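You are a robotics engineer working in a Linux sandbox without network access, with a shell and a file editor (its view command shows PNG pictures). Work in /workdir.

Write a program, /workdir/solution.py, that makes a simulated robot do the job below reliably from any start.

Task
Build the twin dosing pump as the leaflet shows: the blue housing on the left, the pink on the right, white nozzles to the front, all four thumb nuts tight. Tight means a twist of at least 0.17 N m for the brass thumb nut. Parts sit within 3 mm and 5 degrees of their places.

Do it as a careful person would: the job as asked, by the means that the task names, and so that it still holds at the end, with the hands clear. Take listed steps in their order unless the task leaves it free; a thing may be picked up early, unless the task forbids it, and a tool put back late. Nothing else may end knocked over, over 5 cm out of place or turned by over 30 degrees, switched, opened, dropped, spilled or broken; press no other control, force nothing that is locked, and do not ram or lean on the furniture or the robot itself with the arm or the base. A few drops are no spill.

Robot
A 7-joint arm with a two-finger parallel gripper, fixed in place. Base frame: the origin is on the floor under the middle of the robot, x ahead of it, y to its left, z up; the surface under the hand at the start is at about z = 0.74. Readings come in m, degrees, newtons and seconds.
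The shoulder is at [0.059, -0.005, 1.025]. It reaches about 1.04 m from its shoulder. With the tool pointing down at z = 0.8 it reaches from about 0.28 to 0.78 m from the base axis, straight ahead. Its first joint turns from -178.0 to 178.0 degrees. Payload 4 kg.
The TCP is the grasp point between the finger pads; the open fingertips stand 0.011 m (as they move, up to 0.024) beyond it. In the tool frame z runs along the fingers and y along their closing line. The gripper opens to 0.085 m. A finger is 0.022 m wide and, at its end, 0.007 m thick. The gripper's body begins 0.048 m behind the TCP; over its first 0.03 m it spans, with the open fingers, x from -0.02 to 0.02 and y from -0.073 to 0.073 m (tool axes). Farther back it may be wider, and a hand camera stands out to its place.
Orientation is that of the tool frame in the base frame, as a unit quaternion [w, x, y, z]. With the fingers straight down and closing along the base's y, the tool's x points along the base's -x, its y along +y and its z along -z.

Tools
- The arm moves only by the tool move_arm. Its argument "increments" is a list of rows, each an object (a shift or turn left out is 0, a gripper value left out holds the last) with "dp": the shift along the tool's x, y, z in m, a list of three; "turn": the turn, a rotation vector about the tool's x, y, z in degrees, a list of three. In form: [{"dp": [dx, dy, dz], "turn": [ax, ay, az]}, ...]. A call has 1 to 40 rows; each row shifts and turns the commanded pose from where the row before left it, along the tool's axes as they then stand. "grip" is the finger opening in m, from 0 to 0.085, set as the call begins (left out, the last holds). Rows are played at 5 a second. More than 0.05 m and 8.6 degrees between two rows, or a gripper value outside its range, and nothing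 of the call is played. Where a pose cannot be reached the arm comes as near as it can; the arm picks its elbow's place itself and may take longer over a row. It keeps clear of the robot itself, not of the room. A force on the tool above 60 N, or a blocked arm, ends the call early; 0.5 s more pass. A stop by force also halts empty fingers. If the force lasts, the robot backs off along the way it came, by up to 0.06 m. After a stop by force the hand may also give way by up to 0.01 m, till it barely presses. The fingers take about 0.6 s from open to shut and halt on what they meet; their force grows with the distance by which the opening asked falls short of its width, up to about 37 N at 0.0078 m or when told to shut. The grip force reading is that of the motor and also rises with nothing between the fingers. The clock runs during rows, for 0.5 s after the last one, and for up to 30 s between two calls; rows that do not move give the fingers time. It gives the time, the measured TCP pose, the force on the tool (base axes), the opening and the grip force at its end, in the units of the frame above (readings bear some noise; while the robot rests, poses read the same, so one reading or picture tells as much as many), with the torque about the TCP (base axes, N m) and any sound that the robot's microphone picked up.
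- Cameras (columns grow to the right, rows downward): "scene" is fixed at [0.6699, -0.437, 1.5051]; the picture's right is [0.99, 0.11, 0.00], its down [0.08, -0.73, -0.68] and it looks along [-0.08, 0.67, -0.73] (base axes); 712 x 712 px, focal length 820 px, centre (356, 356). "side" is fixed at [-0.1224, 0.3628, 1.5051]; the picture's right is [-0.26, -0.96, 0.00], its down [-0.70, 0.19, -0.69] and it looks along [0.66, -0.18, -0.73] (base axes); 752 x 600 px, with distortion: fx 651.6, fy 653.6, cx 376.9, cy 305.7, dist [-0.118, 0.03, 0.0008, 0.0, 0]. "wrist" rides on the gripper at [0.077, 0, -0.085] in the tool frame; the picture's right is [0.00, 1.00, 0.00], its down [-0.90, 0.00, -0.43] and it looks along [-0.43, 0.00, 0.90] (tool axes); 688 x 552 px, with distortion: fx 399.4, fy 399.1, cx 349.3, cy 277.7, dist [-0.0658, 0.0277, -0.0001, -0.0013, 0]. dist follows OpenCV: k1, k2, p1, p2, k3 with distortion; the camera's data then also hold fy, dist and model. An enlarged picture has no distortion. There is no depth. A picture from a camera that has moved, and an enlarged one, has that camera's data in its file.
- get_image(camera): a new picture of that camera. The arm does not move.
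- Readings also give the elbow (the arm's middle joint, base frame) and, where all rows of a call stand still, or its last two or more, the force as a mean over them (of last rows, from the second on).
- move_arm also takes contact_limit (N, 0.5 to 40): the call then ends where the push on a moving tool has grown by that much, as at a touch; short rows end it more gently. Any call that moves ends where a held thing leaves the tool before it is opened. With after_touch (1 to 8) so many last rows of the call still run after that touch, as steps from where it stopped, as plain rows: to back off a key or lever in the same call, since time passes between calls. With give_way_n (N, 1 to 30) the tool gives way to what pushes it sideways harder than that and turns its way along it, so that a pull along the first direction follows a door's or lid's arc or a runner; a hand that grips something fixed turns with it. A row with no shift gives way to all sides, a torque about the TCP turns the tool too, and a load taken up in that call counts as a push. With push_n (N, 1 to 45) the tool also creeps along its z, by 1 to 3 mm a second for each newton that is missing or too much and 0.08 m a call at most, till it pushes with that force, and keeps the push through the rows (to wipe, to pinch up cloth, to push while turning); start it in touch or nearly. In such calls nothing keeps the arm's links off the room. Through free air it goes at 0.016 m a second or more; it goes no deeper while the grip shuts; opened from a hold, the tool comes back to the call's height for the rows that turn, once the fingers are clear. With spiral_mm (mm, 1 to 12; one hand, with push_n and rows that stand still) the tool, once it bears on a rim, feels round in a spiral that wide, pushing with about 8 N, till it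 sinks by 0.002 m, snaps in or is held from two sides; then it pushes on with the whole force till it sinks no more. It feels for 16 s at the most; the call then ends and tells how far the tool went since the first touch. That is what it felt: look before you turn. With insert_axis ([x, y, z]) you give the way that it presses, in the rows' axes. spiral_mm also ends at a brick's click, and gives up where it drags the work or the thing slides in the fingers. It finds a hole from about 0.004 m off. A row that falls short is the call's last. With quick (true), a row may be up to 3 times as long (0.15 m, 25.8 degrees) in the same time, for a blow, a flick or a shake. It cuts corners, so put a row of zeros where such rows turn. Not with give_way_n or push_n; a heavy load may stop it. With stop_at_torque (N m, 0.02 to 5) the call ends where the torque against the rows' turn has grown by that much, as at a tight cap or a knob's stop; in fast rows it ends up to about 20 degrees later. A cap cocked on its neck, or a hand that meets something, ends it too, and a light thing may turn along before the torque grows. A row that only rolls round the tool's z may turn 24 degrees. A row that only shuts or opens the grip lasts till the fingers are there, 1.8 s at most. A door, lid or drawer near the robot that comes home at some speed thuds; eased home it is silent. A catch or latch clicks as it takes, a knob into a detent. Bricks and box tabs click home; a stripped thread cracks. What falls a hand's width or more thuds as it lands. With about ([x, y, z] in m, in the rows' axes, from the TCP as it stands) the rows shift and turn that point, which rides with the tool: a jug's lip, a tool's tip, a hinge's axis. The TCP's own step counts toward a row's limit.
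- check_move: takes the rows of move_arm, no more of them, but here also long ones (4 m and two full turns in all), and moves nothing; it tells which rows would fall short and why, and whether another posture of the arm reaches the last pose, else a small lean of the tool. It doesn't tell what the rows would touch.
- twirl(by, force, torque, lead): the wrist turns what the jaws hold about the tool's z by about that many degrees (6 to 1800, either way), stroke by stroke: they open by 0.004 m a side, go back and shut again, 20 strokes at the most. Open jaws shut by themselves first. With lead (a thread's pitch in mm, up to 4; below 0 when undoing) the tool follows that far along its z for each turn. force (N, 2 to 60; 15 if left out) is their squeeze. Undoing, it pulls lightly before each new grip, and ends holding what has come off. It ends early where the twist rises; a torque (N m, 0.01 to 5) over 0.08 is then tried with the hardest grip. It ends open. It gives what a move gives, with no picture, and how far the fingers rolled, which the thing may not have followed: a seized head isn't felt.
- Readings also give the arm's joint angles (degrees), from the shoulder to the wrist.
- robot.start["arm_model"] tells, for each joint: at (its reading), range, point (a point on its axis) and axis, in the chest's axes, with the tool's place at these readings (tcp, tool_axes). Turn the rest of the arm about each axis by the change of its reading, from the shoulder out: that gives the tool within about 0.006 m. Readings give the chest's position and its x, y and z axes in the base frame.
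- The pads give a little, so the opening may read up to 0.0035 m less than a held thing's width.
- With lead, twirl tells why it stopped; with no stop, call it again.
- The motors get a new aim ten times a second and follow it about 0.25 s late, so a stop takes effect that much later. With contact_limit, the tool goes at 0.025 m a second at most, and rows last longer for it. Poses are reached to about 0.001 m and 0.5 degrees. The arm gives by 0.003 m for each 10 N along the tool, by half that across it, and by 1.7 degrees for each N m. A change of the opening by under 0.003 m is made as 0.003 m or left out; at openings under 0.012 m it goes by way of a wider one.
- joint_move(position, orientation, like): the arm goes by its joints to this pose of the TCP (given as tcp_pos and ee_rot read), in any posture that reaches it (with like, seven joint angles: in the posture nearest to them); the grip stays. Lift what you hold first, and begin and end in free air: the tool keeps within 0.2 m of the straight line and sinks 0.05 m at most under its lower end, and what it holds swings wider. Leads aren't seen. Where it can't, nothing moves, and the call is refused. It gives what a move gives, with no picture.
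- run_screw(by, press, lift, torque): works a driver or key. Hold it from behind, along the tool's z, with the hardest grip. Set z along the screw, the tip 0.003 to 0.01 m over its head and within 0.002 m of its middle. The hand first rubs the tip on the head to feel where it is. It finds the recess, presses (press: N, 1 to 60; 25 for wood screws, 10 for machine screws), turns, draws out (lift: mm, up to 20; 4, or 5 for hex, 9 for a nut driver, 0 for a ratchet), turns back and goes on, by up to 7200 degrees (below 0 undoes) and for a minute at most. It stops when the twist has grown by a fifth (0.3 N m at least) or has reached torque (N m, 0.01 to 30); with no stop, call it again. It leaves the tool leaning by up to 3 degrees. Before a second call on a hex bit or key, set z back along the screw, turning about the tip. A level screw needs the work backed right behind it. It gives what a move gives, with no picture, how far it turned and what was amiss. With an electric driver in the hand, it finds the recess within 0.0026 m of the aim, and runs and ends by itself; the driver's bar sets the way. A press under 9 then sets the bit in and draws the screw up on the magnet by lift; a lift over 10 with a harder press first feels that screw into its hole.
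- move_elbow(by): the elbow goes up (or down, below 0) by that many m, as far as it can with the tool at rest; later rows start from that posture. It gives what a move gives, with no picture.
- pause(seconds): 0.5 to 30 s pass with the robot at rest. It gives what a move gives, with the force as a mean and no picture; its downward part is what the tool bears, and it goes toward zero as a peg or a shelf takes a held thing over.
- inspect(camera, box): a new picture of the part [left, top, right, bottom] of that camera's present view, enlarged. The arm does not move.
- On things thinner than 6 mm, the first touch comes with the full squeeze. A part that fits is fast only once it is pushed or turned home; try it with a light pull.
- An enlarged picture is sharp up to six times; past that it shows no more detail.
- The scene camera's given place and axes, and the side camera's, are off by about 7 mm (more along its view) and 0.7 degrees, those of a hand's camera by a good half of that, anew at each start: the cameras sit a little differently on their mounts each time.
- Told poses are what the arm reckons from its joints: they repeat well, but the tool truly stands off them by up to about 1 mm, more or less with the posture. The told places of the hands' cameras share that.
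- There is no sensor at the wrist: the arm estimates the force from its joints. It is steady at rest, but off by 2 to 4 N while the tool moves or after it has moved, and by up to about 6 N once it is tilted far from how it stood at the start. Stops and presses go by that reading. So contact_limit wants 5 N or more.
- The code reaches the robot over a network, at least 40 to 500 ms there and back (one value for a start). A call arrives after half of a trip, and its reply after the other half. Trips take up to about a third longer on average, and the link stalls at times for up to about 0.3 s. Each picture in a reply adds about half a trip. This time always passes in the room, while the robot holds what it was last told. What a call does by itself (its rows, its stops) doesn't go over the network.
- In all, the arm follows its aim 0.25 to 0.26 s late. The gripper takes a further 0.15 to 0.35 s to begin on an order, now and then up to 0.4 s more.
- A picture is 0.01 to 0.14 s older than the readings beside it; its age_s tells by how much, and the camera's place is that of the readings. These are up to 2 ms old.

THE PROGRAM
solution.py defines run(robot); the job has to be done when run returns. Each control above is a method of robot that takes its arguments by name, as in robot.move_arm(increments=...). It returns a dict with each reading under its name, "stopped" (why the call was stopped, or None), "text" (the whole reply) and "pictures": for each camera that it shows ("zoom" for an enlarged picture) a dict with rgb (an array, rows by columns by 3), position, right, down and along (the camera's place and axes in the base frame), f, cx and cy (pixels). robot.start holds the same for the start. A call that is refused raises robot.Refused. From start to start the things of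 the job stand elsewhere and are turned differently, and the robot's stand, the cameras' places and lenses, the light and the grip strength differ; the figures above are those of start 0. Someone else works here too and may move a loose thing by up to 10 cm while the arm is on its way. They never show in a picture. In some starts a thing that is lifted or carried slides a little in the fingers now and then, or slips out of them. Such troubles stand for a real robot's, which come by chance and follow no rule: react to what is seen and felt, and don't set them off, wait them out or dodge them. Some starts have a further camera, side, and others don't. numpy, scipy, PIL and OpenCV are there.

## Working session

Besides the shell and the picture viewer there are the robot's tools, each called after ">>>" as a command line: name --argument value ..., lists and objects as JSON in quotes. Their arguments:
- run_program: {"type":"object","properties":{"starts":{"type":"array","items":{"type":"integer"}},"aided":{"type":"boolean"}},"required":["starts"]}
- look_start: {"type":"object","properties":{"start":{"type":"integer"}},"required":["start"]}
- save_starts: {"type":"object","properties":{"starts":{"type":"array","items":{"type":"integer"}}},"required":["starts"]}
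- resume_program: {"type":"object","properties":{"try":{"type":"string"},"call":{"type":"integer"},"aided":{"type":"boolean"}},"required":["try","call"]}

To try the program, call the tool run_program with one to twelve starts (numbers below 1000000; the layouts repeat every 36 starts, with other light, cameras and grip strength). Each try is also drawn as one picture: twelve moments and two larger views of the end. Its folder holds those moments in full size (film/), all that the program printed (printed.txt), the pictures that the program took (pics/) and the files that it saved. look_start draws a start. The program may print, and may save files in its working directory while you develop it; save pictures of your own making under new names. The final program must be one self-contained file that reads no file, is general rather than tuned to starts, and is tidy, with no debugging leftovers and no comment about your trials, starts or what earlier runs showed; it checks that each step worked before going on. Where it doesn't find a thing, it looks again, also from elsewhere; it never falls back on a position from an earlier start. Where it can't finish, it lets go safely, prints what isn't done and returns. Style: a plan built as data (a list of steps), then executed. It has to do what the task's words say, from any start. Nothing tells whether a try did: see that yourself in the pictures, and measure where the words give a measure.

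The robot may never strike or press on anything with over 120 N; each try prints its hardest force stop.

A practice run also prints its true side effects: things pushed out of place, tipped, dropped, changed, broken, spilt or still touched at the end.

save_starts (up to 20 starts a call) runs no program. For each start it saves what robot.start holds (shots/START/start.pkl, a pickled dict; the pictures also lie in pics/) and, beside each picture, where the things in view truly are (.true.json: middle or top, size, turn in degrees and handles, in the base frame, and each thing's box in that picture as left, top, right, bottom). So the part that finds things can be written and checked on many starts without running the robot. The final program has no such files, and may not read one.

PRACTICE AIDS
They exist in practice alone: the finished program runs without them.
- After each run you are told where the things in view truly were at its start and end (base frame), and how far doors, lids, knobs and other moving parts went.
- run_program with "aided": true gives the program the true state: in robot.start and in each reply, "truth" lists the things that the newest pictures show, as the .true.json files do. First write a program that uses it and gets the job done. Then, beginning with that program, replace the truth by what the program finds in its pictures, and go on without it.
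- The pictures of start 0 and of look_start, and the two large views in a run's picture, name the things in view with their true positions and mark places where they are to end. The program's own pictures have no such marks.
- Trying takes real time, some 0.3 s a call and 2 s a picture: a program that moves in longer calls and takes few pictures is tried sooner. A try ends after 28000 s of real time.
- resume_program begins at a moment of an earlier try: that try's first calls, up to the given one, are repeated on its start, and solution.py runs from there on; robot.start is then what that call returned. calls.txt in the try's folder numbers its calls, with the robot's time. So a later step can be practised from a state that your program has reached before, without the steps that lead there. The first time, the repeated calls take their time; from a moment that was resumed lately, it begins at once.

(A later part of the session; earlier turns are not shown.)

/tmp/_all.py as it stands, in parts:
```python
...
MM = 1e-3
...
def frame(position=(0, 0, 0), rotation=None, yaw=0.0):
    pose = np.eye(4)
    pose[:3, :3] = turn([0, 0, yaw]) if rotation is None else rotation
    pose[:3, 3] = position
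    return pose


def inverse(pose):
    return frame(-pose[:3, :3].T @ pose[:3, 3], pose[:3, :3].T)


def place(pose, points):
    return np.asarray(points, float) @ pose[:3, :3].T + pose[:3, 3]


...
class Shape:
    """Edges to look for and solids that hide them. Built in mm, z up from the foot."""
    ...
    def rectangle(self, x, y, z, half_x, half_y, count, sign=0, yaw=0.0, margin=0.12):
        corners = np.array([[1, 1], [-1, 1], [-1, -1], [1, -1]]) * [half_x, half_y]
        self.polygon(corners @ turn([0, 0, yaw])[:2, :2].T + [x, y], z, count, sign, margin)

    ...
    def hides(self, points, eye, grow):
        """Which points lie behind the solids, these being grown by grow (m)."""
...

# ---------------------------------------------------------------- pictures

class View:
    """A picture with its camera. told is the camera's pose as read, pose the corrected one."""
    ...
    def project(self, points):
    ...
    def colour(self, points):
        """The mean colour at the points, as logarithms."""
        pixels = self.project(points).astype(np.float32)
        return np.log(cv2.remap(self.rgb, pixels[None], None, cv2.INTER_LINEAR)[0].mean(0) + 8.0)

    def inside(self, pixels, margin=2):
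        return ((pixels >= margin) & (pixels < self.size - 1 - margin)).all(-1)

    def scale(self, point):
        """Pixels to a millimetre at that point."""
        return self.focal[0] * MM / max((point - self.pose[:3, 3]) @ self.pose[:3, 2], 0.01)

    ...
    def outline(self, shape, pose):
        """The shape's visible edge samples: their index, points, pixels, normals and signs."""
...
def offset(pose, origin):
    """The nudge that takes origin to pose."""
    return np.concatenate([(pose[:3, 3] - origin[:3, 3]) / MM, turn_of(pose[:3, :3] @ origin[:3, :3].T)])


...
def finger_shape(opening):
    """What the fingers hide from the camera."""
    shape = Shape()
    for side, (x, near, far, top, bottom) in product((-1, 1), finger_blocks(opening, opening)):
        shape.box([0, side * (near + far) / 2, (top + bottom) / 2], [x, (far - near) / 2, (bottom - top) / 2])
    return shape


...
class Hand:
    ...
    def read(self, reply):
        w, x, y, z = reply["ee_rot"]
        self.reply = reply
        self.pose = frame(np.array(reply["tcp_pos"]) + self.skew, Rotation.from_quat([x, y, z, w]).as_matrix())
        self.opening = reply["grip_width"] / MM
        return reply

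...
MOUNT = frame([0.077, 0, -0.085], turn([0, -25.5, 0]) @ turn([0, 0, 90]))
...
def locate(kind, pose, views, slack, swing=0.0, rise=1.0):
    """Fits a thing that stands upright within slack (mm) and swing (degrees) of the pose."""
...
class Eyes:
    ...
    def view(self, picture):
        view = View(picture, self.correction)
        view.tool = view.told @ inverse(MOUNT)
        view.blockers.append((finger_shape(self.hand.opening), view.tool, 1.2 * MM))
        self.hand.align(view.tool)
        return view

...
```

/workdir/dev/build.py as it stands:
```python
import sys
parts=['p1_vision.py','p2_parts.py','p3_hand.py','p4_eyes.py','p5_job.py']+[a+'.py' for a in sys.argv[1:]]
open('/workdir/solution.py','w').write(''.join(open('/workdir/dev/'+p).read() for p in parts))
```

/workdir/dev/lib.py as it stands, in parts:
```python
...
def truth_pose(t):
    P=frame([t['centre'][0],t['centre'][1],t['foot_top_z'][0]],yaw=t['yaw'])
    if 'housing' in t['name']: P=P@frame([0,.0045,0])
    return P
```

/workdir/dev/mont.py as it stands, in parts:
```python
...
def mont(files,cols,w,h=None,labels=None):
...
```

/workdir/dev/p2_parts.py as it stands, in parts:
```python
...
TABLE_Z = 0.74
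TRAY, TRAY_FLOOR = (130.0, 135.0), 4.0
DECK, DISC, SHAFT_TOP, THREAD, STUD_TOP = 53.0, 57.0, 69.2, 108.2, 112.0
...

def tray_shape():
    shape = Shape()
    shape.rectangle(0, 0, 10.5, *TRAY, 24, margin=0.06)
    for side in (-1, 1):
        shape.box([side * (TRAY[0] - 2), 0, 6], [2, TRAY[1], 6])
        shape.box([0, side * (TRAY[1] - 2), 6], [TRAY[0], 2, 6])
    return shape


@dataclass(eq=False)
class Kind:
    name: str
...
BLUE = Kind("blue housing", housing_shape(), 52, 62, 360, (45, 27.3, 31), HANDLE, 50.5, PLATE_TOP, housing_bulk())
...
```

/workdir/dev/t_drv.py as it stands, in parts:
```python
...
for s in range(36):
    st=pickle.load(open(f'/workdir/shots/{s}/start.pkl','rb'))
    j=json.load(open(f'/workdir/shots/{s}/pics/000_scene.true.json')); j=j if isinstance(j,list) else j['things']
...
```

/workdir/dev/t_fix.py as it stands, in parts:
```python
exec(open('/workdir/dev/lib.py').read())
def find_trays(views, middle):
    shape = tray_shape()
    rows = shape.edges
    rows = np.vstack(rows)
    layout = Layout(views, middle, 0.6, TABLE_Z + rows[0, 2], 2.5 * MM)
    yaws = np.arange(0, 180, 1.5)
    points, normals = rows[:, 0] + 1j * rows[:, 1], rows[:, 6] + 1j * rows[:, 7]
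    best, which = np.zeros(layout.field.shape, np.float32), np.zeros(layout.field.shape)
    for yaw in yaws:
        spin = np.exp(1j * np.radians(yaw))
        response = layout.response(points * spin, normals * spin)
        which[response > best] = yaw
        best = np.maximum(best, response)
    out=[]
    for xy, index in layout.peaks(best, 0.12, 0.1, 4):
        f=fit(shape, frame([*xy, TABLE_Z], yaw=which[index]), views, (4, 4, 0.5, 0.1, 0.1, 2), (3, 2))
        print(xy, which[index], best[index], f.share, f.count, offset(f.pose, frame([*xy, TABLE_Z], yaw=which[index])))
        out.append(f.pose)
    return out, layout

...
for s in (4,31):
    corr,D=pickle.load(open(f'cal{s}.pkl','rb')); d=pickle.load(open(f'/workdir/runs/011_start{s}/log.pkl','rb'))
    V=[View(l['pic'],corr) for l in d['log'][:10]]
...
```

View /workdir/dev/m1.png

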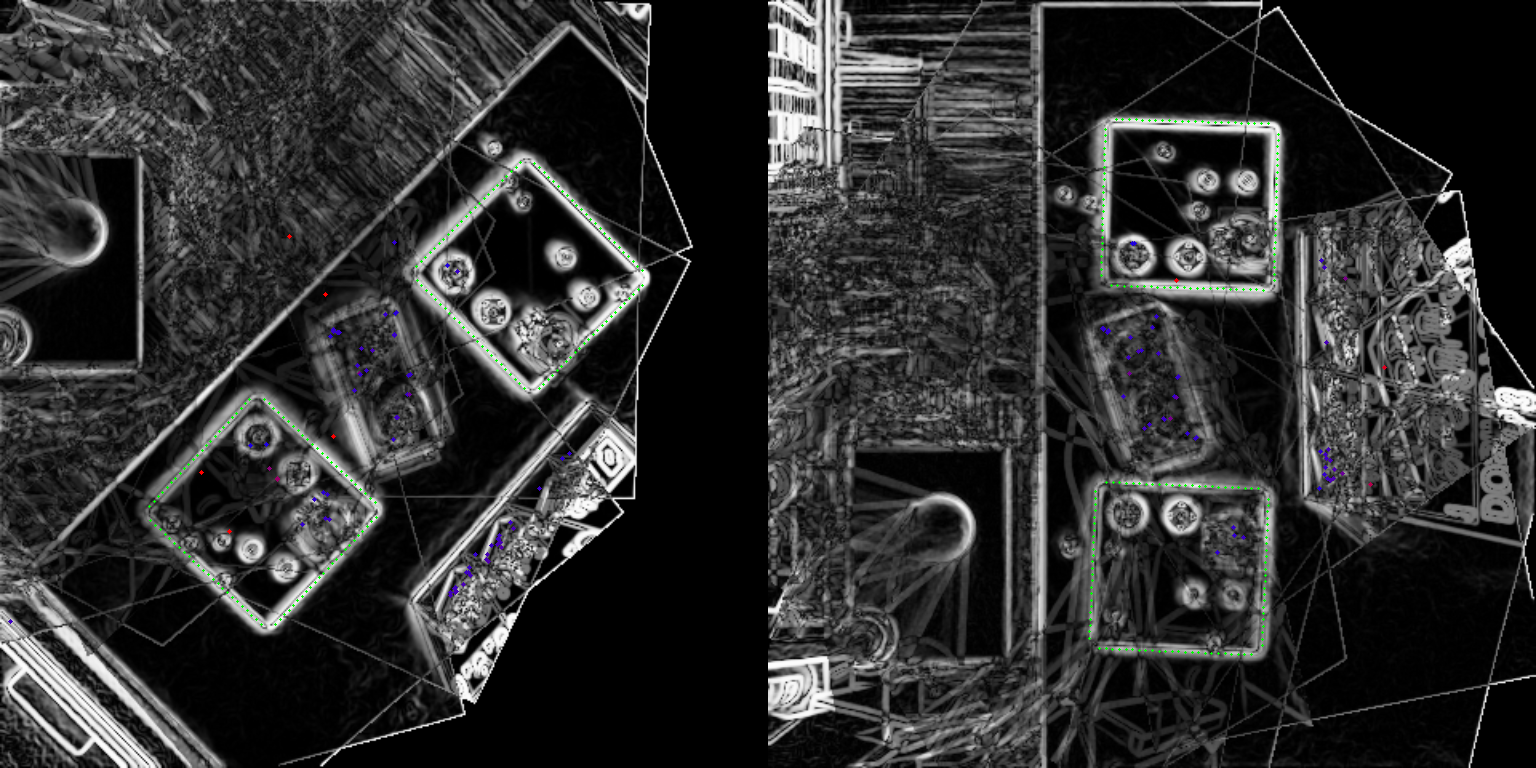

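```bash
cd /workdir/dev && cat > t_rim.py <<'EOF'
exec(open('/workdir/dev/t_fix.py').read().split('ims=[]')[0])
rows=[]
for s in (4,31):
    corr,D=pickle.load(open(f'cal{s}.pkl','rb')); d=pickle.load(open(f'/workdir/runs/011_start{s}/log.pkl','rb'))
    V=[View(l['pic'],corr) for l in d['log'][:10]]
    for v in V: v.blockers=[(finger_shape(85),v.told@inverse(MOUNT),.0012)]
    T,L=find_trays(V,D[:3,3])
    for Tp in T[:2]:
        col=[]
        for k,(n,h) in enumerate((((1,0),130),((-1,0),130),((0,1),135),((0,-1),135))):
            n=np.array([*n,0.]); t=np.cross(UP,n); strips=[]
            for v in V:
                u=np.arange(-20,20,.25); w=np.arange(-90,90,2.)
                G=(h+u)[None,:,None]*n+w[:,None,None]*t+[0,0,10.5]
                px=v.project(place(Tp,G*MM)); 
                if v.inside(px).mean()<.95: continue
                im=cv2.remap(v.rgb,px.astype(np.float32),None,cv2.INTER_CUBIC)
                e=place(inverse(Tp),v.pose[:3,3]); ang=np.degrees(np.arctan2(e@n-h*MM,e[2]))
                st=np.repeat(np.median(im,0)[None],24,0).astype(np.uint8)[:,:,::-1].copy(); st=cv2.resize(st,None,fx=2,fy=1)
                cv2.putText(st,f'{ang:.0f}',(2,16),0,.5,(0,0,255),1); st[:5,160]=(0,255,0); st[:5,128]=(0,255,0)
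                strips.append((ang,st))
            strips=[x[1] for x in sorted(strips,key=lambda x:x[0])][:7]
            col.append(np.vstack(strips+[np.zeros((24,320,3),np.uint8)]*(8-len(strips))))
        rows.append(np.hstack(col))
cv2.imwrite('m1.png',np.vstack(rows))
EOF
python3 t_rim.py >/dev/null
```

```text
(no output)
```

View /workdir/dev/m1.png

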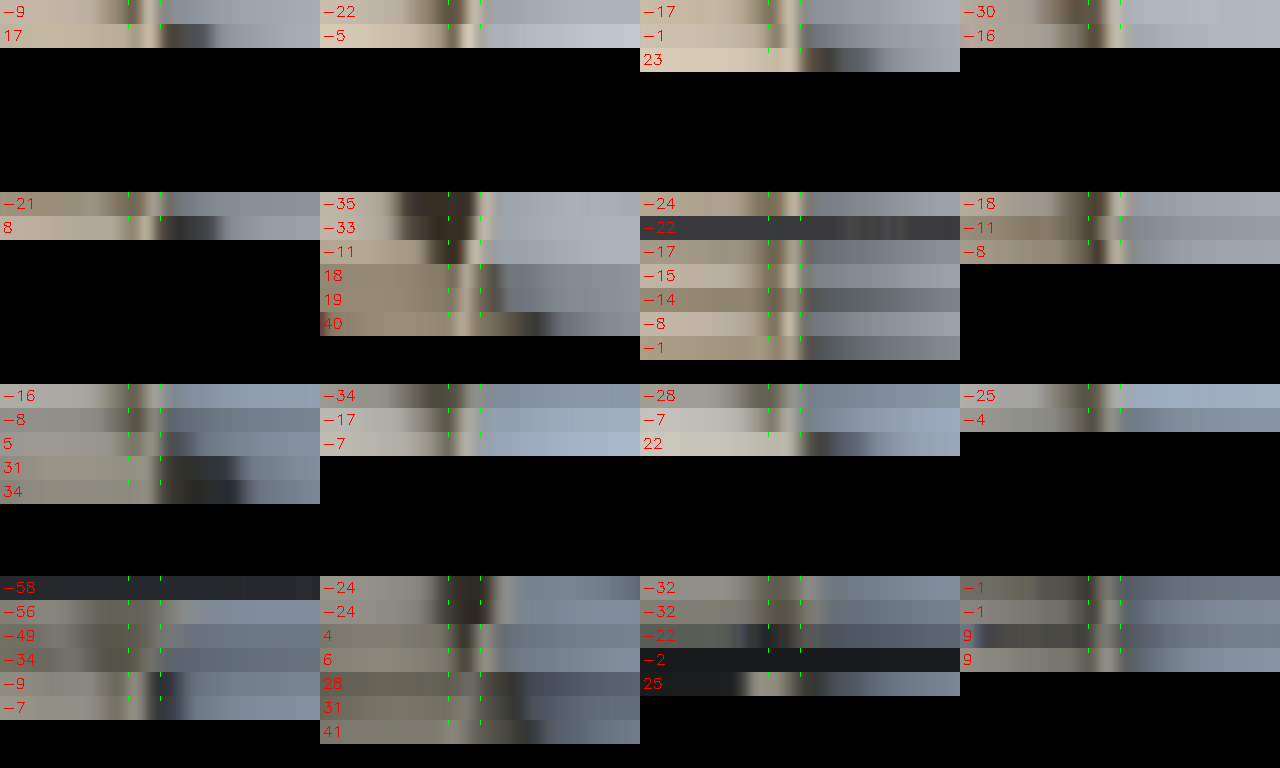

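```bash
cd /workdir/dev && python3 - <<'EOF'
s=open('p2_parts.py').read()
old=s[s.index('def tray_shape'):s.index('@dataclass(eq=False)\nclass Kind')]
new='''def tray_shape():
    shape = Shape()
    shape.rectangle(0, 0, RIM, *TRAY, 24, 1, margin=0.06)
    shape.rectangle(0, 0, RIM, *(TRAY - 3), 24, -1, margin=0.06)
    for side in (-1, 1):
        shape.box([side * (TRAY[0] - 1.5), 0, RIM / 2], [2, TRAY[1], RIM / 2])
        shape.box([0, side * (TRAY[1] - 1.5), RIM / 2], [TRAY[0], 2, RIM / 2])
    return shape


'''
s=s.replace(old,new).replace('TRAY, TRAY_FLOOR = (130.0, 135.0), 4.0','TRAY, TRAY_FLOOR, RIM = np.array([130.0, 135.0]), 4.0, 12.5')
open('p2_parts.py','w').write(s)
s=open('t_fix.py').read()
s=s.replace('(4, 4, 0.5, 0.1, 0.1, 2), (3, 2))','(4, 4, 0.5, 0.1, 0.1, 2), (4, 2, 1))')
open('t_fix.py','w').write(s)
EOF
python3 t_rim.py
```

```text
[0.78 0.07] 135.0 0.79400235 0.5220949263502455 611 [-0.57  0.17  0.95  0.06 -0.12  0.03]
[0.36 0.44] 133.5 0.6430871 0.556745182012848 934 [ 0.43  1.19  0.78  0.13  0.02 -0.45]
[0.12 0.59] 43.5 0.38791853 0.18032786885245902 488 [ 1.28  0.49 -1.44  0.05 -0.01  0.94]
[0.65 0.31] 132.0 0.3390819 0.10962566844919786 748 [ 1.29 -0.52 -0.22 -0.01  0.   -0.4 ]
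[ 0.46 -0.51] 91.5 0.7701834 0.5208070617906684 793 [-1.73 -0.41  1.11 -0.03 -0.06  0.21]
[0.44 0.06] 93.0 0.539298 0.5506555423122765 839 [-0.77  0.29  0.65  0.17  0.13 -0.56]
[ 0.5  -0.25] 90.0 0.3322634 0.1589519650655022 1145 [ 2.54  0.6   0.78 -0.09  0.07  1.62]
[ 0.03 -0.59] 90.0 0.2644327 0.07331975560081466 491 [-1.69  0.39 -0.07 -0.    0.01 -0.1 ]
```

View /workdir/dev/m1.png

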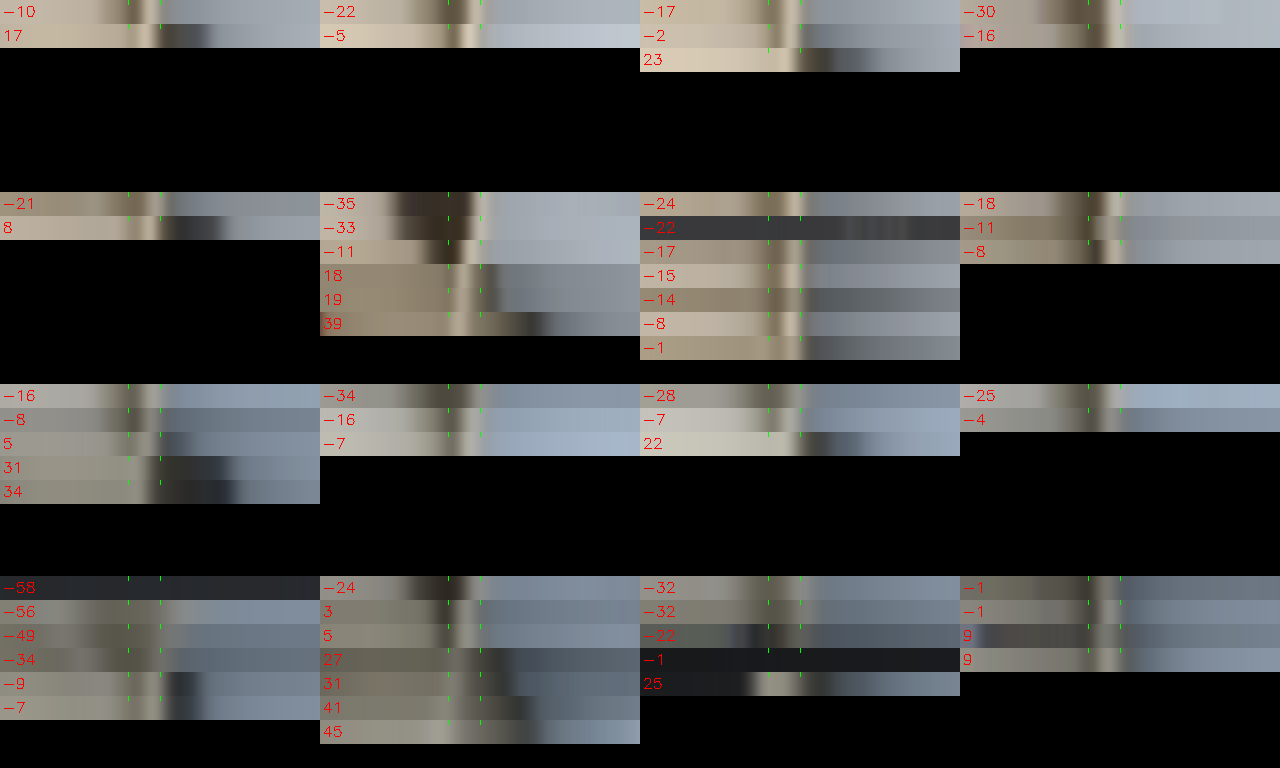

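```bash
cd /workdir/dev && sed -i 's/4.0, 12.5$/4.0, 14.0/' p2_parts.py && cat > t_noz.py <<'EOF'
exec(open('/workdir/dev/lib.py').read())
def contrasts(view,pose):
    out=[]
    eye=place(inverse(pose),view.pose[:3,3])
    for x in (-15,15):
        line=np.array([[x,y,21] for y in np.linspace(-45,-39,5)])*MM
        pts=place(pose,line)
        if BLUE.shape.hides(line,eye,2*MM).any() or not view.inside(view.project(pts),10).all() or view.blockers[0][0].hides(place(inverse(view.blockers[0][1]),pts),place(inverse(view.blockers[0][1]),view.pose[:3,3]),.004).any(): continue
        side=np.cross(pose[:3,1],pts[2]-view.pose[:3,3]); side/=np.linalg.norm(side)
        c=[max(view.colour(pts+k*MM*side)[2] for k in ks) for ks in ((-1.5,0,1.5),)]+[min(view.colour(pts+s*k*MM*side)[2] for k in (5,7)) for s in (-1,1)]
        out.append(c[0]-max(c[1:]))
    return out
R=[];ims=[]
def one(tag,v,truth):
    v.blockers=[(finger_shape(85),v.told@inverse(MOUNT),.0012)]
    for t in truth:
        if 'housing' not in t['name']: continue
        P=truth_pose(t)
        if len(v.outline(BLUE.shape,P)[0])<150: continue
        f=locate(BLUE,P,[v],12,2,4)
        if f.share<.35: continue
        a,b=contrasts(v,f.pose),contrasts(v,f.pose@frame(yaw=180))
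        R.append((tag,a,b))
        x,y=v.project(place(f.pose,[0,0,.03])).astype(int)+200; h=int(65*v.scale(f.pose[:3,3]))
        im=cv2.resize(cv2.copyMakeBorder(v.rgb[:,:,::-1],200,200,200,200,0)[y-h:y+h,x-h:x+h],(170,170),interpolation=cv2.INTER_CUBIC)
        cv2.putText(im,str(np.array(a)),(2,14),0,.45,(0,0,255),1);cv2.putText(im,str(np.array(b)),(2,165),0,.45,(255,0,0),1); ims.append(im)
for s in range(36):
    st=pickle.load(open(f'/workdir/shots/{s}/start.pkl','rb'))
    j=json.load(open(f'/workdir/shots/{s}/pics/000_wrist.true.json')); j=j if isinstance(j,list) else j['things']
    one(s,View(st['pictures']['wrist']),j)
for s in (4,31):
    corr,D=pickle.load(open(f'cal{s}.pkl','rb')); d=pickle.load(open(f'/workdir/runs/011_start{s}/log.pkl','rb'))
    for i,l in enumerate(d['log'][:10]): one((s,i),View(l['pic'],corr),d['start']['truth'])
print(np.sort(sum((r[1] for r in R),[]))); print(np.sort(sum((r[2] for r in R),[])))
cv2.imwrite('m1.png',mont(ims,9,170))
EOF
python3 t_noz.py
```

```text
[0.09 0.14 0.15 0.23 0.23 0.26 0.26 0.34 0.34 0.34 0.35 0.35 0.36 0.36 0.38 0.38 0.38 0.38 0.38 0.39 0.42 0.43 0.43 0.44 0.45 0.46 0.52 0.52 0.53 0.54 0.54 0.54 0.54
 0.54 0.57 0.59 0.6  0.62 0.63 0.67 0.67 0.7  0.72 0.74 0.75 0.75 0.76 0.76 0.76 0.76 0.77 0.77 0.79 0.79 0.79 0.81 0.81 0.82 0.82 0.83 0.83 0.83 0.84 0.86 0.86 0.86
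 0.86 0.87 0.88 0.89 0.93 0.94 0.94 0.94 0.96 0.96 0.96 0.98 1.02 1.02 1.02 1.05 1.06 1.06 1.07 1.08 1.1  1.16 1.16 1.19 1.21 1.21 1.3  1.31 1.33]
[-0.1  -0.1  -0.08 -0.05 -0.05 -0.04 -0.04 -0.04 -0.03 -0.02 -0.02 -0.02 -0.02 -0.02 -0.02 -0.02 -0.01 -0.01 -0.01 -0.01 -0.   -0.   -0.   -0.   -0.    0.    0.    0.01
  0.01  0.01  0.01  0.01  0.02  0.12]
```

View /workdir/dev/m1.png

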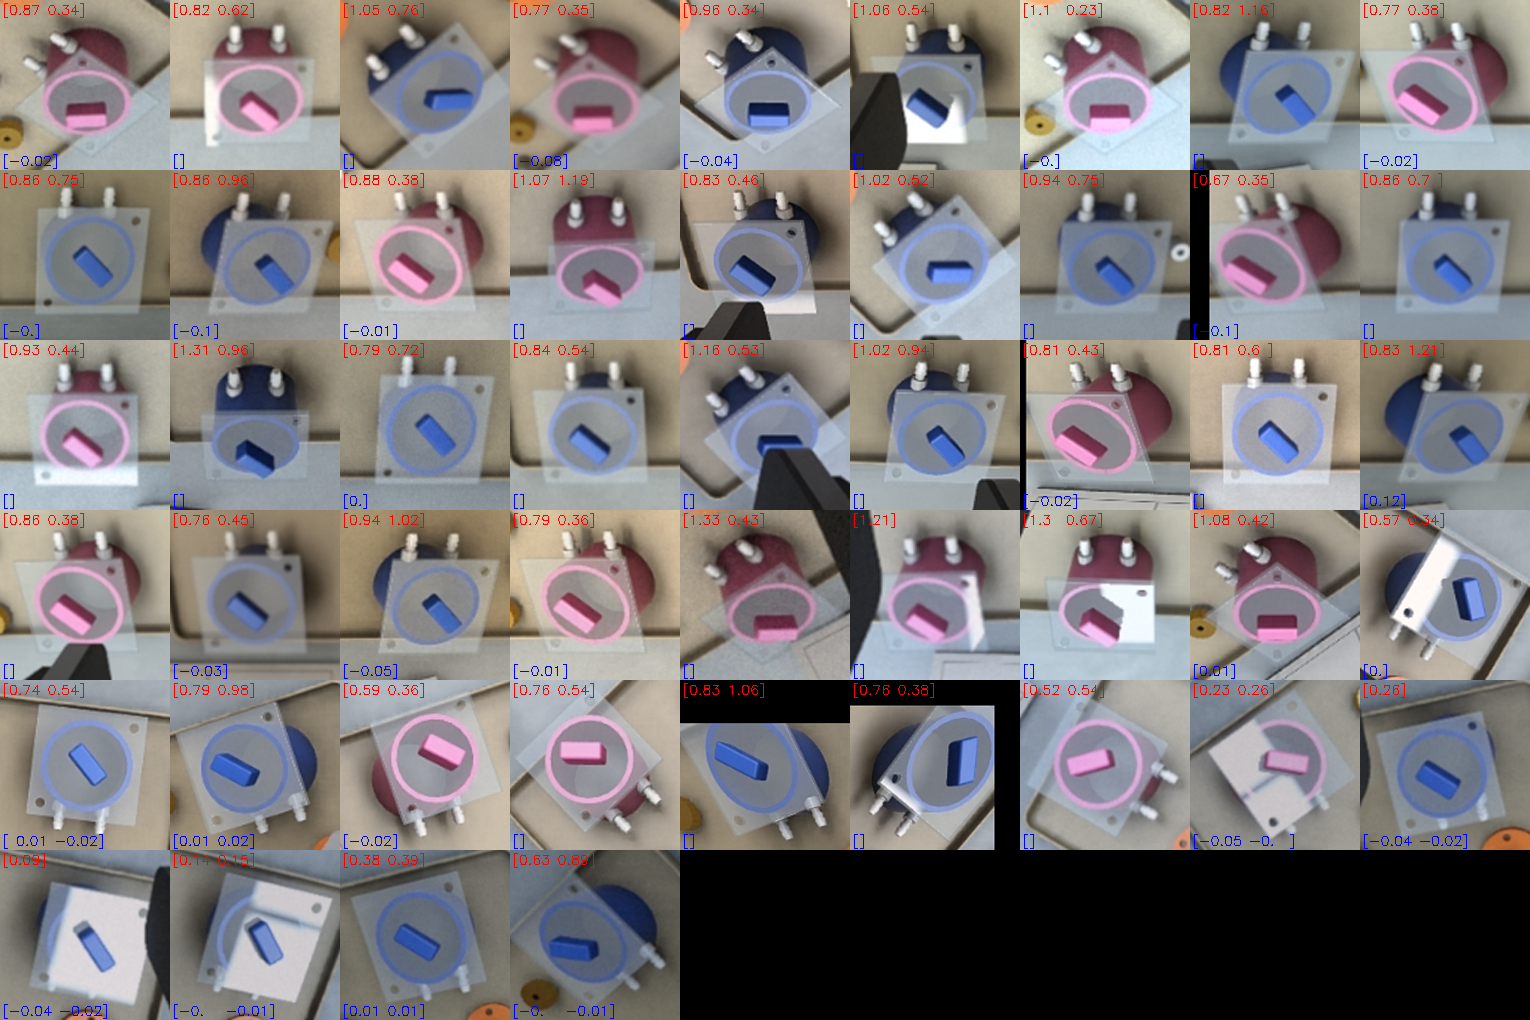

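```bash
cd /workdir/dev && cat > t_m.py <<'EOF'
exec(open('/workdir/dev/lib.py').read())
O=[];Z=[]
for s in range(36):
    st=pickle.load(open(f'/workdir/shots/{s}/start.pkl','rb'))
    v=View(st['pictures']['wrist']); w,x,y,z=st['ee_rot']; T=frame(st['tcp_pos'],Rotation.from_quat([x,y,z,w]).as_matrix())
    O.append([*offset(v.told@inverse(MOUNT),T),v.focal[0],st['chest position'][2]*1e3,st['tcp_pos'][2]*1e3,*v.size])
O=np.array(O); print(O.min(0),O.max(0),sep='\n')
EOF
python3 t_m.py; grep -h "twirl\|^\[.*nut" /workdir/runs/018_start31/log.txt | cut -c1-420 | head -12
```

```text
[  -1.47   -1.26   -1.56   -0.13   -0.12   -0.16  399.4  1024.7  1001.    688.    552.  ]
[   1.33    1.08   -0.02    0.1     0.15    0.1   399.4  1025.1  1110.4   688.    552.  ]
```

```bash
cd /workdir/dev && cat x_nut.py; ls ../runs/018_start31 ../runs/016_start31 | head -40; grep -h "twirl" ../runs/01[678]_start31/*.txt | cut -c1-600 | head -20
```

```text
PLAN = [PLAN[12], PLAN[14]]
../runs/016_start31:
calls.txt
film
film.png
fit001.jpg
fit002.jpg
fit003.jpg
fit004.jpg
fit005.jpg
fit006.jpg
fit007.jpg
fit008.jpg
fit009.jpg
fit010.jpg
fit011.jpg
fit012.jpg
fit013.jpg
fit014.jpg
fit015.jpg
fit016.jpg
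fit017.jpg
fit018.jpg
fit019.jpg
fit020.jpg
fit021.jpg
fit022.jpg
fit023.jpg
fit024.jpg
fit025.jpg
fit026.jpg
fit027.jpg
fit028.jpg
log.txt
pics
printed.txt
solution.py

../runs/018_start31:
calls.txt
film
75 157.0 s twirl
77 230.3 s twirl
79 270.9 s twirl
[157.0] twirl t: 157.0
[230.3] twirl t: 230.3
[270.9] twirl t: 270.9
75 157.0 s twirl
77 230.3 s twirl
79 270.9 s twirl
75 157.0 s twirl
77 230.3 s twirl
80 294.4 s twirl
82 306.5 s twirl
84 318.6 s twirl
86 331.2 s twirl
88 343.2 s twirl
90 355.1 s twirl
92 367.0 s twirl
94 379.1 s twirl
96 394.7 s twirl
```

```bash
cd /workdir/dev && grep -A16 "twirl t:" ../runs/016_start31/log.txt | cut -c1-300 | grep -v "chest\|fit" | head -48
```

```text
[157.0] twirl t: 157.0
tcp_pos: [0.3932, -0.1372, 0.8737]
ee_rot: [0.001, 0.56, 0.828, 0.008]
force: [-0.2, 1.7, -1.0]
mean force: [-0.17, 1.77, -1.02]
wrist_torque: [-0.07, 0.21, -0.04]
grip_width: 0.0364
finger_force: 0.0
joint angles: [26.9, 39.0, 75.8, 119.1, -46.1, 59.7, -175.2]
elbow: [0.3051, 0.1133, 1.3479]
fingers rolled: 950.0
strokes: 6 3.2238462660237888
[230.3] twirl t: 230.3
tcp_pos: [0.3932, -0.1377, 0.8718]
ee_rot: [0.001, 0.564, 0.826, 0.006]
force: [-0.5, 0.6, -1.6]
mean force: [-0.64, 0.54, -1.63]
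wrist_torque: [0.05, 0.0, 0.05]
grip_width: 0.0364
finger_force: 0.1
joint angles: [26.8, 39.2, 75.6, 119.2, -46.3, 59.4, -175.6]
elbow: [0.3059, 0.1129, 1.3471]
fingers rolled: 900.0
strokes: 6 1.3078555757081167
[270.9] twirl t: 270.9
tcp_pos: [0.393, -0.1376, 0.8707]
ee_rot: [0.008, -0.031, 0.999, 0.005]
force: [0.2, 2.3, -0.1]
mean force: [0.21, 2.36, -0.12]
wrist_torque: [-0.2, 0.14, -0.19]
grip_width: 0.0364
finger_force: 0.1
joint angles: [16.8, 28.4, 55.2, 119.4, -33.0, 48.1, -118.2]
elbow: [0.2579, 0.0511, 1.393]
fingers rolled: 322.0
strokes: 4
stopped: the twist at the wrist rose to the torque asked for 0.008708346930341726
[272.8] do front thumb nut on the left DONE joints [20.0, 25.1, 58.7, 117.0, -28.4, 52.5, -122.3] cpu 0.8
```

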